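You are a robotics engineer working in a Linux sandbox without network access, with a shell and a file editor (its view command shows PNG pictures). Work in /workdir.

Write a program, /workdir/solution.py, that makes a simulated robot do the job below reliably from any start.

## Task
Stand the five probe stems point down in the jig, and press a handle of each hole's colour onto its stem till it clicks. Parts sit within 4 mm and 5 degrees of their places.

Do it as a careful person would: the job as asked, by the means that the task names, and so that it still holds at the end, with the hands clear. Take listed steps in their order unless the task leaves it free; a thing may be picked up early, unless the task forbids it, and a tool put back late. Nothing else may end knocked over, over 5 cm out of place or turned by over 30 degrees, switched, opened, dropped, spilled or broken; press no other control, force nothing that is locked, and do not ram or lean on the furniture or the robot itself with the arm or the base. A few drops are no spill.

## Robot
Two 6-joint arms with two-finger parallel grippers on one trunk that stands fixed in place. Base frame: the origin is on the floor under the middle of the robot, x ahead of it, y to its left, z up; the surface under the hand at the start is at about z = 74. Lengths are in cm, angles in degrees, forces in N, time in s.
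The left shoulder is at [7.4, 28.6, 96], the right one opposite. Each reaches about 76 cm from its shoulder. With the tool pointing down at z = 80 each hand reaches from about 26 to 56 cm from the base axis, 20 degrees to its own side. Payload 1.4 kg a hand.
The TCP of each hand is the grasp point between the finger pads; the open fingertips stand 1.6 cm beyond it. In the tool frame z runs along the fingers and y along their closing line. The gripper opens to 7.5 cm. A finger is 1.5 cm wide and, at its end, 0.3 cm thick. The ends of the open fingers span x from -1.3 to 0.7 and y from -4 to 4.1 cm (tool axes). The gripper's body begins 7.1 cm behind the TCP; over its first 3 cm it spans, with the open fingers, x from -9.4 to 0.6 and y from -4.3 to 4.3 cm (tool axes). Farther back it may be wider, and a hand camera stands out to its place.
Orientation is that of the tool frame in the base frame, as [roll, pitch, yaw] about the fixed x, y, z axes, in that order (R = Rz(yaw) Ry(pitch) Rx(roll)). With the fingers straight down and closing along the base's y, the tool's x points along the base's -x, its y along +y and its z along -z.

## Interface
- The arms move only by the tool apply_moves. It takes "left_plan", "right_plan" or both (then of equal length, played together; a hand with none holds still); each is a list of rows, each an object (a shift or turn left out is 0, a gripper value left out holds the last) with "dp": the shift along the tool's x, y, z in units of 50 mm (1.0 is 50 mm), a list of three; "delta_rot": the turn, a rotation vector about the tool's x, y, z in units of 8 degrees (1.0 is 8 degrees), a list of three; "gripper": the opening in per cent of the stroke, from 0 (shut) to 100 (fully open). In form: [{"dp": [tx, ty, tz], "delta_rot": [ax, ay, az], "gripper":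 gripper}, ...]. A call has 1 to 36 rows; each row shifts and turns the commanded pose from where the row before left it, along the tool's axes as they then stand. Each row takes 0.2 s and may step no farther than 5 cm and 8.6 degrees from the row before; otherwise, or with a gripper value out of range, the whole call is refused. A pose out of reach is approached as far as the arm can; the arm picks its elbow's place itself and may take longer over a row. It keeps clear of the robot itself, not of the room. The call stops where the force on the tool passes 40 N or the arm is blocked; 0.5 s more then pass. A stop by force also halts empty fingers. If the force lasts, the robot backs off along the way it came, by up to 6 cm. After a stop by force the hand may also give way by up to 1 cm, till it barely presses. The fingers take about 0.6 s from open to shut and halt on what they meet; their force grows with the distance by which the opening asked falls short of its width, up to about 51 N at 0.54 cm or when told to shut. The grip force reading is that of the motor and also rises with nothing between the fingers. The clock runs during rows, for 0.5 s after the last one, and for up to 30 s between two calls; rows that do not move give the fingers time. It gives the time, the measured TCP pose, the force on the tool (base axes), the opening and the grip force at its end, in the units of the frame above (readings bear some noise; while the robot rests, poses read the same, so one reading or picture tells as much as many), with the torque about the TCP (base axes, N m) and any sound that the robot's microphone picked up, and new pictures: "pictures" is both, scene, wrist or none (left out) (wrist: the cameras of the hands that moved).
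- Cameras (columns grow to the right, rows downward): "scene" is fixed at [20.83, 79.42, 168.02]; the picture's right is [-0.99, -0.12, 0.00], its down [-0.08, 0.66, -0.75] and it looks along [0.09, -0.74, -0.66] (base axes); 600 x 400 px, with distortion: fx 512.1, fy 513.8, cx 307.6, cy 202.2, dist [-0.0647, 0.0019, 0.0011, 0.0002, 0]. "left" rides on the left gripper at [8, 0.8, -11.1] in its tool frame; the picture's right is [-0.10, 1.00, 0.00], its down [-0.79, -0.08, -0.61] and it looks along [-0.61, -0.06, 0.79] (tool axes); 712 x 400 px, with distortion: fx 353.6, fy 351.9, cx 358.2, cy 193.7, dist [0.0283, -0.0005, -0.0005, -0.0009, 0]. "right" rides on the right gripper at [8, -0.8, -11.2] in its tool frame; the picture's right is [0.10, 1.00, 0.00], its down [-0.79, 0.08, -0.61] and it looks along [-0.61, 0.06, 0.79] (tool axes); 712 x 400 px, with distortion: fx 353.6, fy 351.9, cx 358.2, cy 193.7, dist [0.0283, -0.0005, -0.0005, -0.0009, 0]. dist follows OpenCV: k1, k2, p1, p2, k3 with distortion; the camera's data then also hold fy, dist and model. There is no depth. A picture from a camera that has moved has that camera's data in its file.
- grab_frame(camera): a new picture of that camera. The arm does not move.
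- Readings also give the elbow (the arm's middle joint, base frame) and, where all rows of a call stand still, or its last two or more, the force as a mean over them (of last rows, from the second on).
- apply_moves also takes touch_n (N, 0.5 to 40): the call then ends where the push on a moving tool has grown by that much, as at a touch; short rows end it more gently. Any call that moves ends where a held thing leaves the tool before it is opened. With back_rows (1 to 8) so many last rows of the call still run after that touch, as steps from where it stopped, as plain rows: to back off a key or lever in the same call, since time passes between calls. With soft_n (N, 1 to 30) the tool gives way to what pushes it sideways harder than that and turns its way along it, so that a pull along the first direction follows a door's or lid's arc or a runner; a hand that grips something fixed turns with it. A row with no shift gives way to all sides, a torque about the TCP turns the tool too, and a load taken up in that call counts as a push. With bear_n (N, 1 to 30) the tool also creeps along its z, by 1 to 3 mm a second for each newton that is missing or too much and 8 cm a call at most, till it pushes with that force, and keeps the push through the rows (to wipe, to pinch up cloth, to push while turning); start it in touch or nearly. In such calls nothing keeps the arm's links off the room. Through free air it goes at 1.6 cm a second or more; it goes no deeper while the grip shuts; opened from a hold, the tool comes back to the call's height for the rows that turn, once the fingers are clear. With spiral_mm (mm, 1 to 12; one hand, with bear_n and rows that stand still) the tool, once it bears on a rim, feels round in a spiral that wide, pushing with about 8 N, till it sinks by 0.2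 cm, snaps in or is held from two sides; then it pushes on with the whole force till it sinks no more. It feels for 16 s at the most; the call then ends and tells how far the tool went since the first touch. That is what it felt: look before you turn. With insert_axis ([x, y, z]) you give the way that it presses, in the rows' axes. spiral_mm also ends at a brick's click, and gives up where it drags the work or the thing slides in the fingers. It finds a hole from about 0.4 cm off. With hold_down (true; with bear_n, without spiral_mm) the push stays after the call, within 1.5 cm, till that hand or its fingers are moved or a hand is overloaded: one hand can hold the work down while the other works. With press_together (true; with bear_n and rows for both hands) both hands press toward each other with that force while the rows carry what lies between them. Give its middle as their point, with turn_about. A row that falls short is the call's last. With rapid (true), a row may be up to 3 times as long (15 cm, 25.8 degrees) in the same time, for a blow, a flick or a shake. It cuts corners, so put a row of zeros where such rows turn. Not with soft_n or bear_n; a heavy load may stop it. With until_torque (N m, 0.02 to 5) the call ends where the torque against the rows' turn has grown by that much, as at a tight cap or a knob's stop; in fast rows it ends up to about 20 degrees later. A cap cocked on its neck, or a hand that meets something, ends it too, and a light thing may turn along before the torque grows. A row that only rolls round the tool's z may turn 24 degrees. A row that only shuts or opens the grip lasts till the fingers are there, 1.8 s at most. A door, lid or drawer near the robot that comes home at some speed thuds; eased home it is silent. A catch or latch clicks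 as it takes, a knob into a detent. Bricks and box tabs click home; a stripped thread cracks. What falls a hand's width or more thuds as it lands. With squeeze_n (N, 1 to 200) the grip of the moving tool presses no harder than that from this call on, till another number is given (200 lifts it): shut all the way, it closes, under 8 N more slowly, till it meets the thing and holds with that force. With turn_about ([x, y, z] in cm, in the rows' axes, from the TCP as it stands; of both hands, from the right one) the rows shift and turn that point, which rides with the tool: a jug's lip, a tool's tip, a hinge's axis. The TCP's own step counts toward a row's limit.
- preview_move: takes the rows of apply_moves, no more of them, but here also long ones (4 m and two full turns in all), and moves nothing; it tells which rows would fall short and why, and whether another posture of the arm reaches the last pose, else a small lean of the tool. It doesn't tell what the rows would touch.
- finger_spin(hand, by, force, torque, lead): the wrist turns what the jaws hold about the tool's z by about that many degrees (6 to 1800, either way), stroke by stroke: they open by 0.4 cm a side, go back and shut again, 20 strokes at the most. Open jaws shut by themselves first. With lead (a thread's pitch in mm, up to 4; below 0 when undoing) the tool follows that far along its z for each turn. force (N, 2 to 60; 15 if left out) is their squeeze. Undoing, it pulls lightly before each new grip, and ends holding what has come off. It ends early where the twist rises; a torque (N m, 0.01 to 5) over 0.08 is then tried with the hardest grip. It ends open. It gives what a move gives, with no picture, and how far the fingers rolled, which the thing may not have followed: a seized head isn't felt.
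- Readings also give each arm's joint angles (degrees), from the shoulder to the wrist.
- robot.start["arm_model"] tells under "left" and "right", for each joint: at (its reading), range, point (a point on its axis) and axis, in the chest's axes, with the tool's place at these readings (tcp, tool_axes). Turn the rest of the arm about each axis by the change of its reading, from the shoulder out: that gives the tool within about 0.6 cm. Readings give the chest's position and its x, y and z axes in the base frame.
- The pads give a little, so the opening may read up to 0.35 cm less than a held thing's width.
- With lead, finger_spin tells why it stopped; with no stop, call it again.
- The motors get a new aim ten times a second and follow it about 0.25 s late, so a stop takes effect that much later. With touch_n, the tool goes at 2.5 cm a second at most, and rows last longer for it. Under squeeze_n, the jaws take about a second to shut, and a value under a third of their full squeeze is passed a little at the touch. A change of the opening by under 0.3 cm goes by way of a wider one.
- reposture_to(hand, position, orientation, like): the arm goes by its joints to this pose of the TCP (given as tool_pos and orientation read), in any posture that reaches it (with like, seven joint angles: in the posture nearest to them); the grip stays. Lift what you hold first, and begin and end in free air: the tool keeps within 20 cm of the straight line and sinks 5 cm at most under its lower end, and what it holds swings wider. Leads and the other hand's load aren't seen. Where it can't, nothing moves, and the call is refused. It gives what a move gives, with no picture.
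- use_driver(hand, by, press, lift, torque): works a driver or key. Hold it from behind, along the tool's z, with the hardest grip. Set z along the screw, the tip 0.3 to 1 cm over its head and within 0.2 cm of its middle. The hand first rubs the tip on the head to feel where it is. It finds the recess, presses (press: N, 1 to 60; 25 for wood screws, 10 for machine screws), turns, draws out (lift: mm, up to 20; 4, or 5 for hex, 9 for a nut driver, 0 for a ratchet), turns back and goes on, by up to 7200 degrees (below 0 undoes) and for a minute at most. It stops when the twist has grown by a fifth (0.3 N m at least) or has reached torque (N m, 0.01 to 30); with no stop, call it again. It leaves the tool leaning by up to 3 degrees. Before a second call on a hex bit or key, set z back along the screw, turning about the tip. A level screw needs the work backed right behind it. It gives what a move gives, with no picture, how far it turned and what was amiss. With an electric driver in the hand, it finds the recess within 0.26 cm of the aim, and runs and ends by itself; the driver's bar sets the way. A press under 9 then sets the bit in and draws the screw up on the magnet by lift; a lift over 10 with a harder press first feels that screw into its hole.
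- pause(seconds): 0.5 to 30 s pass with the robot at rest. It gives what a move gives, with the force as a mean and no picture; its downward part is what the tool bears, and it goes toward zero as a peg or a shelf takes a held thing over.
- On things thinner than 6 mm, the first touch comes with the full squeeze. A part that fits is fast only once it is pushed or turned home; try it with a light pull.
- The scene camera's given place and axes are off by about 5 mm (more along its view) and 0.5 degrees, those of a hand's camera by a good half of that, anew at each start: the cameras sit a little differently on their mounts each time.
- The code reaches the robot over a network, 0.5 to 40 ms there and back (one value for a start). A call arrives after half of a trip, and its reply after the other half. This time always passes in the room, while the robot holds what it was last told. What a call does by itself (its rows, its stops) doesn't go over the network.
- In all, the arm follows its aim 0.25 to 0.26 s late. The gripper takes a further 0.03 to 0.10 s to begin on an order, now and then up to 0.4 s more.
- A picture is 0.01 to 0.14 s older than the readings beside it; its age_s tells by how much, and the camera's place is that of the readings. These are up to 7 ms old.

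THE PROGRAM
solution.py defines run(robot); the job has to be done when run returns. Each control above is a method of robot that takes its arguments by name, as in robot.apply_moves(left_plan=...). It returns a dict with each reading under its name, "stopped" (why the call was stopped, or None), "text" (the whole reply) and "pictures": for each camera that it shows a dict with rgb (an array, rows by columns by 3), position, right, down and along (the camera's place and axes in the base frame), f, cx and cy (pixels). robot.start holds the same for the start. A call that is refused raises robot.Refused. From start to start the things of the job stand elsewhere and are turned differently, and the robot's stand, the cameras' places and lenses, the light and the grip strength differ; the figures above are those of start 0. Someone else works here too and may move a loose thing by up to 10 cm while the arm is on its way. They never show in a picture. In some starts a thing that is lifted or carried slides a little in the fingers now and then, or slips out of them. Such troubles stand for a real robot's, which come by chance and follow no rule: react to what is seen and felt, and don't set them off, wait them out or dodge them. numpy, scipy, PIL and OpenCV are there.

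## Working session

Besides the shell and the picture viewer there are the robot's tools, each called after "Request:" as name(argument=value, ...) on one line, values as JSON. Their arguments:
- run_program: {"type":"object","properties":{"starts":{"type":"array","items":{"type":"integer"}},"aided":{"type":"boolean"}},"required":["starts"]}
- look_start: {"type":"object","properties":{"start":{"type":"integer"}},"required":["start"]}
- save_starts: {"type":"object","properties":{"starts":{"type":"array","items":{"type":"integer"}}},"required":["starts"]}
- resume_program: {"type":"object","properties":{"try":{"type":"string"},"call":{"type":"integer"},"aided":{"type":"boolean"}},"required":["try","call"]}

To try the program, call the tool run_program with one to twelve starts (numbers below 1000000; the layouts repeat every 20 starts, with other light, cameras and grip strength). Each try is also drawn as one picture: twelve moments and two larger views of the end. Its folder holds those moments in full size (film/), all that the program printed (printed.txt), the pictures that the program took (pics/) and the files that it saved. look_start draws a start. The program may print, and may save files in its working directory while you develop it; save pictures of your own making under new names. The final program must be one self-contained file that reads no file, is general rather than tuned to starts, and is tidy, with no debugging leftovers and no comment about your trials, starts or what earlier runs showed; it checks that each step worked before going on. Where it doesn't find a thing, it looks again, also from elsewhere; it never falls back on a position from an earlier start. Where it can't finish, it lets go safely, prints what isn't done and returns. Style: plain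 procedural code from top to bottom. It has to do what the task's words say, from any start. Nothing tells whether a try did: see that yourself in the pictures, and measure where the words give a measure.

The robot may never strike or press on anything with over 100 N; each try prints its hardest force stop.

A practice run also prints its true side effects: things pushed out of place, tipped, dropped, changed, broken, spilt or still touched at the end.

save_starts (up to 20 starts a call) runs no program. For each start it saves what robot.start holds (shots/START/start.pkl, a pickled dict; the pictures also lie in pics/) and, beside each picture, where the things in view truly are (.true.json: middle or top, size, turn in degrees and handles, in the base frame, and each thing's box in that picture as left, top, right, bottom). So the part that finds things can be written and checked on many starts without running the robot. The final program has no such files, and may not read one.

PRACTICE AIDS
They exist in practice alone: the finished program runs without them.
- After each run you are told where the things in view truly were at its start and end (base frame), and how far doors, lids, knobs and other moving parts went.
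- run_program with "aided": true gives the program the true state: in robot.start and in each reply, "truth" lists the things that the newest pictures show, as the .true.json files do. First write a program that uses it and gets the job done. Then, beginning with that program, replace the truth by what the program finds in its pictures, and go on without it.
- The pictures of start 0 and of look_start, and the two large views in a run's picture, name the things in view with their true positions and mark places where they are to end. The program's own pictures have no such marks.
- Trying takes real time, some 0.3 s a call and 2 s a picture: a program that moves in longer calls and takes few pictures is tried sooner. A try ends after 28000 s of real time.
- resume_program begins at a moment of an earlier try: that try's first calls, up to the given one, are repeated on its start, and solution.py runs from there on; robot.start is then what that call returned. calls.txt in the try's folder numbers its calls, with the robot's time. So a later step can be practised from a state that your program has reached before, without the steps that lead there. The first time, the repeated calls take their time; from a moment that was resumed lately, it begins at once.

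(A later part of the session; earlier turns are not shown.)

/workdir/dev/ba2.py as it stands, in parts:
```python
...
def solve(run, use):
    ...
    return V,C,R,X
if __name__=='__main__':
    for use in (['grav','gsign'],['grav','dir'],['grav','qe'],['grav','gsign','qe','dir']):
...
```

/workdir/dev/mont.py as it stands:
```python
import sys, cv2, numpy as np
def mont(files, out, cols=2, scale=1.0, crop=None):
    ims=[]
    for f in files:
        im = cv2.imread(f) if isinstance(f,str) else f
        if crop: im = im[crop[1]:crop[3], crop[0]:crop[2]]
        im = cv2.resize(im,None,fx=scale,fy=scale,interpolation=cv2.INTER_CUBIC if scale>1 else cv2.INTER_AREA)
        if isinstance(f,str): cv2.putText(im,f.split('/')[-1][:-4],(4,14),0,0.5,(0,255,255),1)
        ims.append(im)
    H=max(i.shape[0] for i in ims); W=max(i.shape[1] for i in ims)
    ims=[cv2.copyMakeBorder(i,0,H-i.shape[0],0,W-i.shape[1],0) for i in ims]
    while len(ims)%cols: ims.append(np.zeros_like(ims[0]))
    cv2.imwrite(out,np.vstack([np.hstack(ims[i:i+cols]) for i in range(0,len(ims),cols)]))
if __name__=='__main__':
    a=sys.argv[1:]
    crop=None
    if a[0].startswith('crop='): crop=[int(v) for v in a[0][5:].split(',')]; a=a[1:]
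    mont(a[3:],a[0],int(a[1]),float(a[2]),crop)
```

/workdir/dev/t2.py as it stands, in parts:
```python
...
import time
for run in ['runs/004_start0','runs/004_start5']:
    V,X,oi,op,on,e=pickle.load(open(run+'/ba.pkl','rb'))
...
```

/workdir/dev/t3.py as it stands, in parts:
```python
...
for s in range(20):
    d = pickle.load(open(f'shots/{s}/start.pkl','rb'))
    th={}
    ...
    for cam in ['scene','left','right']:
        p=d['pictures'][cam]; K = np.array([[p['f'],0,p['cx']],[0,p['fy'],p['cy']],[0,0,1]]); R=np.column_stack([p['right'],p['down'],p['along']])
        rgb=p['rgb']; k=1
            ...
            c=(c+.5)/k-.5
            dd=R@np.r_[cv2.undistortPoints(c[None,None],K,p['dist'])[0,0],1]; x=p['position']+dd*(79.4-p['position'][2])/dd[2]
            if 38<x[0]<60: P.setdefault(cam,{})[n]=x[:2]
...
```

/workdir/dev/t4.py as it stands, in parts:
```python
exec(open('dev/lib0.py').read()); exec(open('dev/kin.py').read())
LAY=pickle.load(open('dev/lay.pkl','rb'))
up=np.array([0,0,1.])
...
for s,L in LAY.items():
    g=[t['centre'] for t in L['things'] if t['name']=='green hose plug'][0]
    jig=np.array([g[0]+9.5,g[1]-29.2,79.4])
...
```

```bash
cd /workdir; head -48 runs/005_start0/printed.txt
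```

```text
left t 3.2 cmd [ 25  45 100] err [ 0.3   0.27 -0.08] rot [ 0.7  -0.09  1.6 ] dq [-0.06  0.62 -0.47 -0.55  0.5   1.54] None
right t 6.5 cmd [45. -8. 96.] err [ 0.03 -0.13  0.86] rot [ 0.07 -0.34  0.32] dq [-0.3  -1.34 -0.45  1.21 -0.59 -0.44] None
[ 39.4    4.84 131.35 -22.71 121.09  12.64]
wait 8.1 [-0.31 -1.31 -0.41  1.14 -0.6  -0.51]
wait 9.6 [-0.27 -1.27 -0.5   1.35 -0.49 -0.42]
wait 11.2 [-0.28 -1.28 -0.38  1.21 -0.59 -0.47]
ramp 0.2 [-0.13 -0.97  0.21  0.49 -0.37 -0.4 ] e [-0.33 -1.17  0.01  0.29 -0.57 -0.6 ]
ramp 0.4 [ 0.09 -0.58  0.1   0.68  0.1  -0.25] e [-0.31 -0.98 -0.3   0.28 -0.3  -0.65]
ramp 0.6 [ 0.13 -0.21  0.14  0.63  0.09 -0.2 ] e [-0.47 -0.81 -0.46  0.03 -0.51 -0.8 ]
ramp 0.8 [ 0.42 -0.04  0.25  0.44  0.41  0.19] e [-0.38 -0.84 -0.55 -0.36 -0.39 -0.61]
ramp 1.0 [0.77 0.31 0.49 0.63 0.65 0.39] e [-0.23 -0.69 -0.51 -0.37 -0.35 -0.61]
ramp 1.2 [0.92 0.46 0.57 0.57 0.83 0.72] e [-0.28 -0.74 -0.63 -0.63 -0.37 -0.48]
ramp 1.4 [1.04 0.48 0.81 0.55 0.83 0.7 ] e [-0.36 -0.92 -0.59 -0.85 -0.57 -0.7 ]
ramp 1.6 [1.37 0.64 1.01 0.77 1.14 1.04] e [-0.23 -0.96 -0.59 -0.83 -0.46 -0.56]
ramp 1.8 [1.45 0.79 1.18 0.96 1.23 1.26] e [-0.35 -1.01 -0.62 -0.84 -0.57 -0.54]
ramp 2.0 [1.65 1.36 1.36 1.13 1.52 1.41] e [-0.35 -0.64 -0.64 -0.87 -0.48 -0.59]
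ramp 1.8 [1.59 1.31 1.45 1.21 1.56 1.33] e [-0.21 -0.49 -0.35 -0.59 -0.24 -0.47]
ramp 1.6 [1.62 1.3  1.48 1.32 1.58 1.32] e [ 0.02 -0.3  -0.12 -0.28 -0.02 -0.28]
ramp 1.4 [1.59 1.3  1.45 1.37 1.65 1.32] e [ 0.19 -0.1   0.05 -0.03  0.25 -0.08]
ramp 1.2 [1.47 1.33 1.35 1.46 1.72 1.36] e [0.27 0.13 0.15 0.26 0.52 0.16]
ramp 1.0 [1.35 1.32 1.37 1.41 1.61 1.3 ] e [0.35 0.32 0.37 0.41 0.61 0.3 ]
ramp 0.8 [1.31 1.27 1.35 1.44 1.48 1.26] e [0.51 0.47 0.55 0.64 0.68 0.46]
ramp 0.6 [1.15 1.27 1.36 1.3  1.03 1.2 ] e [0.55 0.67 0.76 0.7  0.43 0.6 ]
ramp 0.4 [0.95 1.25 1.33 1.32 0.93 1.19] e [0.55 0.85 0.93 0.92 0.53 0.79]
ramp 0.2 [0.7  1.21 1.29 1.26 0.59 0.67] e [0.5  1.01 1.09 1.06 0.39 0.47]
ramp 0.0 [0.68 1.05 1.08 1.19 0.62 0.64] e [0.68 1.05 1.08 1.19 0.62 0.64]
ramp -0.2 [0.5  1.05 0.59 0.95 0.53 0.57] e [0.7  1.25 0.79 1.15 0.73 0.77]
ramp -0.4 [0.09 0.85 0.56 0.43 0.04 0.24] e [0.49 1.25 0.96 0.83 0.44 0.64]
ramp -0.6 [-0.1   0.52  0.29  0.28 -0.16  0.16] e [0.5  1.12 0.89 0.88 0.44 0.76]
ramp -0.8 [-0.48  0.2   0.11  0.3  -0.64 -0.22] e [0.32 1.   0.91 1.1  0.16 0.58]
ramp -1.0 [-0.45  0.26 -0.17 -0.26 -0.43 -0.22] e [0.55 1.26 0.83 0.74 0.57 0.78]
ramp -1.2 [-0.76 -0.14 -0.36 -0.61 -0.87 -0.76] e [0.44 1.06 0.84 0.59 0.33 0.44]
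ramp -1.4 [-0.8  -0.14 -0.6  -0.61 -0.88 -0.8 ] e [0.6  1.26 0.8  0.79 0.52 0.6 ]
ramp -1.6 [-1.2  -0.46 -1.06 -0.72 -1.15 -1.07] e [0.4  1.14 0.54 0.88 0.45 0.53]
ramp -1.8 [-1.26 -0.65 -1.08 -0.66 -1.29 -1.17] e [0.54 1.15 0.72 1.14 0.51 0.63]
ramp -2.0 [-1.46 -0.82 -1.07 -1.01 -1.4  -1.52] e [0.54 1.18 0.93 0.99 0.6  0.48]
ramp -1.8 [-1.42 -0.79 -1.12 -1.06 -1.26 -1.44] e [0.38 1.01 0.68 0.74 0.54 0.36]
ramp -1.6 [-1.45 -0.82 -1.09 -1.11 -1.39 -1.43] e [0.15 0.78 0.51 0.49 0.21 0.17]
ramp -1.4 [-1.21 -0.81 -1.13 -1.04 -1.26 -1.37] e [0.19 0.59 0.27 0.36 0.14 0.03]
ramp -1.2 [-1.19 -0.82 -1.09 -1.09 -1.34 -1.38] e [ 0.01  0.38  0.11  0.11 -0.14 -0.18]
ramp -1.0 [-1.11 -0.75 -1.12 -1.12 -1.26 -1.34] e [-0.11  0.25 -0.12 -0.12 -0.26 -0.34]
ramp -0.8 [-1.09 -0.74 -1.17 -0.98 -1.35 -1.32] e [-0.29  0.06 -0.37 -0.18 -0.55 -0.52]
ramp -0.6 [-0.98 -0.76 -1.16 -0.93 -1.1  -0.99] e [-0.38 -0.16 -0.56 -0.33 -0.5  -0.39]
ramp -0.4 [-0.7  -0.69 -1.14 -0.96 -0.85 -0.85] e [-0.3  -0.29 -0.74 -0.56 -0.45 -0.45]
ramp -0.2 [-0.52 -0.74 -0.73 -0.82 -0.73 -0.67] e [-0.32 -0.54 -0.53 -0.62 -0.53 -0.47]
ramp -0.0 [-0.46 -0.73 -0.56 -0.98 -0.67 -0.67] e [-0.46 -0.73 -0.56 -0.98 -0.67 -0.67]
int [[0.07, 0.17, 0.13], [-0.17, -0.04, -0.29], [-0.13, -0.09, -0.3], [-0.11, -0.23, -0.29], [-0.09, -0.23, -0.27], [-0.05, -0.03, -0.13], [-0.05, -0.02, -0.13]]
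int [[-0.05, 0.04, -0.08], [-0.02, 0.04, -0.08], [-0.07, 0.09, -0.08], [-0.02, -0.04, -0.1], [-0.03, -0.02, -0.08], [-0.04, 0.01, -0.06], [-0.04, 0.09, -0.05]]
```

```bash
cd /workdir; cat > dev/t5.py <<'EOF'
import sys; sys.argv=['x']
exec(open('dev/ba2.py').read().split("if __name__")[0])
V,C,R,X=solve('runs/004_start0',['grav','gsign','qe','dir'])
pickle.dump((V,C,R,X),open('dev/best0.pkl','wb'))
X2=X-[X[-3,0],X[-3,1],0]
print('table z',np.percentile(X[(abs(X[:,2]-74)<.8),2],[25,50,75]))
W=900; img=np.full((W,1400,3),255,np.uint8)
for x in X2:
    if x[2]<72: continue
    c=cv2.applyColorMap(np.uint8([[np.clip((x[2]-74)*9,0,255)]]),cv2.COLORMAP_JET)[0,0].tolist()
    cv2.circle(img,(int(450-x[1]*7),int(400-x[0]*7)),2,c,-1)
    if abs(x[1])<60: cv2.circle(img,(int(1100+x[0]*7),int(700-(x[2]-74)*14)),2,(0,0,255) if x[1]>17 else (255,0,0) if x[1]>-35 else (0,150,0),-1)
for k in range(-60,61,10):
    cv2.line(img,(450-k*7,0),(450-k*7,700),(200,200,200)); cv2.putText(img,str(k),(450-k*7,715),0,.4,(0,0,0))
    cv2.line(img,(0,400-k*7),(880,400-k*7),(200,200,200)); cv2.putText(img,str(k),(0,400-k*7),0,.4,(0,0,0))
for k in range(-30,41,10):
    cv2.line(img,(1100+k*7,200),(1100+k*7,700),(200,200,200)); cv2.putText(img,str(k),(1100+k*7,715),0,.4,(0,0,0))
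for k in range(0,36,5):
    cv2.line(img,(890,700-k*14),(1400,700-k*14),(200,200,200)); cv2.putText(img,str(k+74),(890,700-k*14),0,.4,(0,0,0))
cv2.imwrite('v/a.png',img[:730])
LAY=pickle.load(open('dev/lay.pkl','rb'))
def tri(obs):
    A=np.zeros((3,3));b=np.zeros(3);rays=[]
    for s,uv in obs:
        p=pickle.load(open(f'shots/{s}/start.pkl','rb'))['pictures']['scene']; K = np.array([[p['f'],0,p['cx']],[0,p['fy'],p['cy']],[0,0,1]]); Rr=np.column_stack([p['right'],p['down'],p['along']])
        g=[t['centre'] for t in LAY[s]['things'] if t['name']=='green hose plug'][0]
        d=Rr@np.r_[cv2.undistortPoints(np.array([[uv]],float),K,p['dist'])[0,0],1]; d/=np.linalg.norm(d); c=p['position']-[g[0]+9.5,g[1]-29.2,0]
        M=np.eye(3)-np.outer(d,d);A+=M;b+=M@c;rays.append((M,c))
    x=np.linalg.solve(A,b); print(x,[np.linalg.norm(M@(x-c)).round(1) for M,c in rays])
tri([(0,(253,138)),(7,(277,167)),(14,(454,145)),(12,(452,165)),(5,(462,135)),(15,(290,123))])
tri([(7,(358,42)),(12,(520,170)),(14,(555,200)),(8,(500,105))])
tri([(7,(174,38)),(14,(510,5))])
EOF
python3 dev/t5.py
```

```text
0 ['grav', 'gsign', 'qe', 'dir'] med 0.433 ring med 0.354 90% 1.039 rings [ 47.11 -10.5   79.33] z [79.3  79.31 79.33 79.34 79.35] pitch 4.799
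    R [-1.09 -0.9   0.68  1.75 -1.41 -0.66  0.9  -0.18  0.86  1.93  0.12  0.09  0.44 -0.05  0.01  0.01 -0.04 -0.07  0.   -0.16 -0.06 -0.02 -0.07  0.02 -0.13  0.07
  0.21  0.31  0.25 -0.05  0.03]
    L [ 1.15 -2.04  1.68 -0.45  0.79  2.05  1.16 -0.99  1.94  2.52  0.04 -0.08 -0.36  0.   -0.04  0.03 -0.01 -0.06  0.17 -0.27 -0.05 -0.09 -0.04 -0.17 -0.39  0.19
 -0.37  0.42 -0.14 -0.3  -0.  ]
table z [73.92 74.3  74.6 ]
[  6.98 -43.43  74.95] [np.float64(0.9), np.float64(1.9), np.float64(1.1), np.float64(1.2), np.float64(0.4), np.float64(1.4)]
[-22.96 -40.83 127.42] [np.float64(2.1), np.float64(8.1), np.float64(4.6), np.float64(10.5)]
[ 30.75 -40.9  120.93] [np.float64(12.1), np.float64(12.1)]
```

View /workdir/v/a.png

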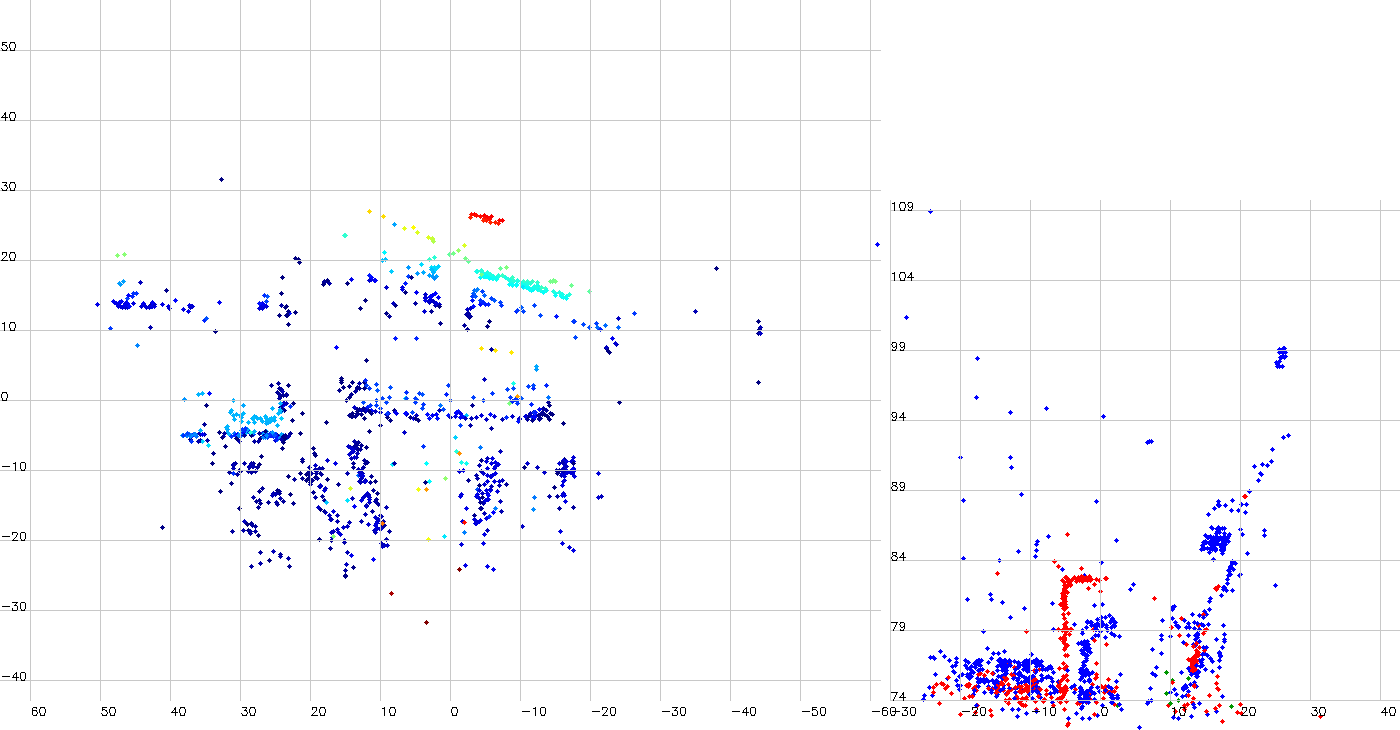

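```bash
cd /workdir; python3 dev/mont.py v/a.png 2 1 shots/11/pics/000_right.png shots/11/pics/000_scene.png shots/7/pics/000_scene.png shots/15/pics/000_scene.png shots/18/pics/000_scene.png shots/19/pics/000_scene.png; python3 -c "
import pickle
for s in range(20):
    d=pickle.load(open(f'shots/{s}/start.pkl','rb')); print(s,d['left_tool_pos'],d['right_tool_pos'])"
```

```text
0 [26.99, 3.86, 97.83] [29.33, -26.41, 101.71]
1 [27.18, 2.69, 97.76] [29.09, -26.57, 97.59]
2 [29.89, 39.82, 97.19] [31.4, -23.85, 97.65]
3 [26.67, 5.91, 97.67] [33.43, -20.8, 97.63]
4 [26.23, 7.68, 101.49] [33.39, -20.92, 97.63]
5 [30.33, 13.58, 97.68] [28.62, -16.94, 100.23]
6 [26.8, 5.13, 97.79] [31.32, -23.88, 97.61]
7 [27.06, 3.24, 97.89] [33.04, -27.13, 97.67]
8 [34.19, 19.49, 97.78] [26.74, -4.07, 97.67]
9 [31.87, 10.26, 97.64] [29.3, -15.81, 97.56]
10 [27.13, 3.4, 100.04] [27.77, -28.14, 100.18]
11 [26.53, 45.84, 100.86] [20.16, -50.63, 102.93]
12 [26.64, 5.76, 97.78] [33.8, -20.14, 97.62]
13 [31.71, 10.54, 97.77] [25.15, -10.47, 102.55]
14 [31.47, 11.58, 97.66] [29.06, -16.29, 101.26]
15 [29.3, 40.78, 97.51] [29.34, -26.33, 97.61]
16 [26.82, 5.51, 97.82] [29.03, -16.28, 101.18]
17 [31.05, 36.55, 97.51] [29.29, -37.86, 102.8]
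18 [31.03, 12.24, 100.37] [31.37, -11.11, 97.62]
19 [26.93, -1.84, 97.88] [25.96, -34.69, 97.59]
```

View /workdir/v/a.png

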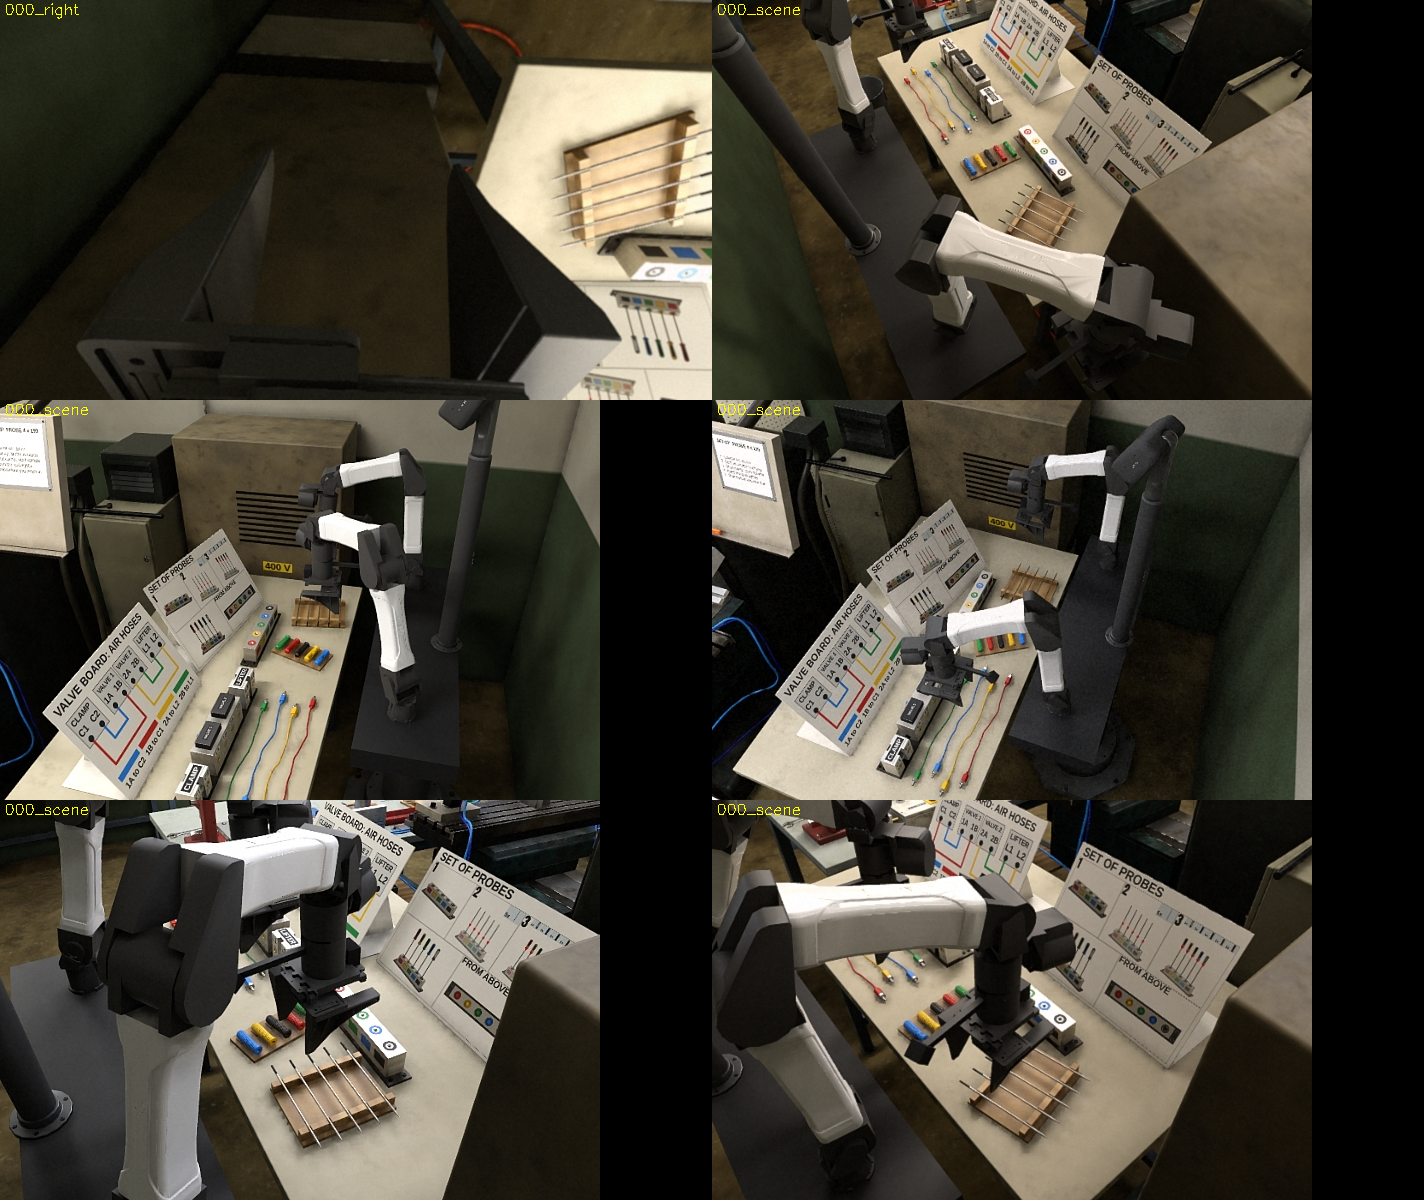

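```bash
cd /workdir; cat > dev/t6.py <<'EOF'
exec(open('dev/lib0.py').read())
LAY=pickle.load(open('dev/lay.pkl','rb'))
def ray(s,cam,uv):
    p=pickle.load(open(f'shots/{s}/start.pkl','rb'))['pictures'][cam]; K = np.array([[p['f'],0,p['cx']],[0,p['fy'],p['cy']],[0,0,1]]); Rr=np.column_stack([p['right'],p['down'],p['along']])
    g=[t['centre'] for t in LAY[s]['things'] if t['name']=='green hose plug'][0]
    d=Rr@np.r_[cv2.undistortPoints(np.array([[uv]],float),K,p['dist'])[0,0],1]
    return p['position']-[g[0]+9.5,g[1]-29.2,0], d/np.linalg.norm(d)
def tri(obs):
    rays=[ray(*o) for o in obs]; Ms=[np.eye(3)-np.outer(d,d) for c,d in rays]
    x=np.linalg.solve(sum(Ms),sum(M@c for M,(c,d) in zip(Ms,rays))); print(x,[np.linalg.norm(M@(x-c)).round(1) for M,(c,d) in zip(Ms,rays)])
tri([(11,'scene',(421,197)),(7,'scene',(352,58)),(18,'scene',(514,188)),(19,'scene',(523,200)),(13,'scene',(478,205)),(12,'scene',(520,180))])
c,d=ray(11,'right',(448,165)); print(c,d,[ (c+d*t).round(1) for t in (30,40,50,60)])
EOF
python3 dev/t6.py
```

```text
[-18.57 -44.88 124.98] [np.float64(0.4), np.float64(3.7), np.float64(1.3), np.float64(1.0), np.float64(1.7), np.float64(3.0)]
[-40.73 -55.95 113.9 ] [ 0.53  0.28 -0.8 ] [array([-24.9, -47.5,  89.9]), array([-19.6, -44.7,  81.9]), array([-14.3, -41.9,  73.9]), array([ -9. , -39.1,  65.9])]
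```

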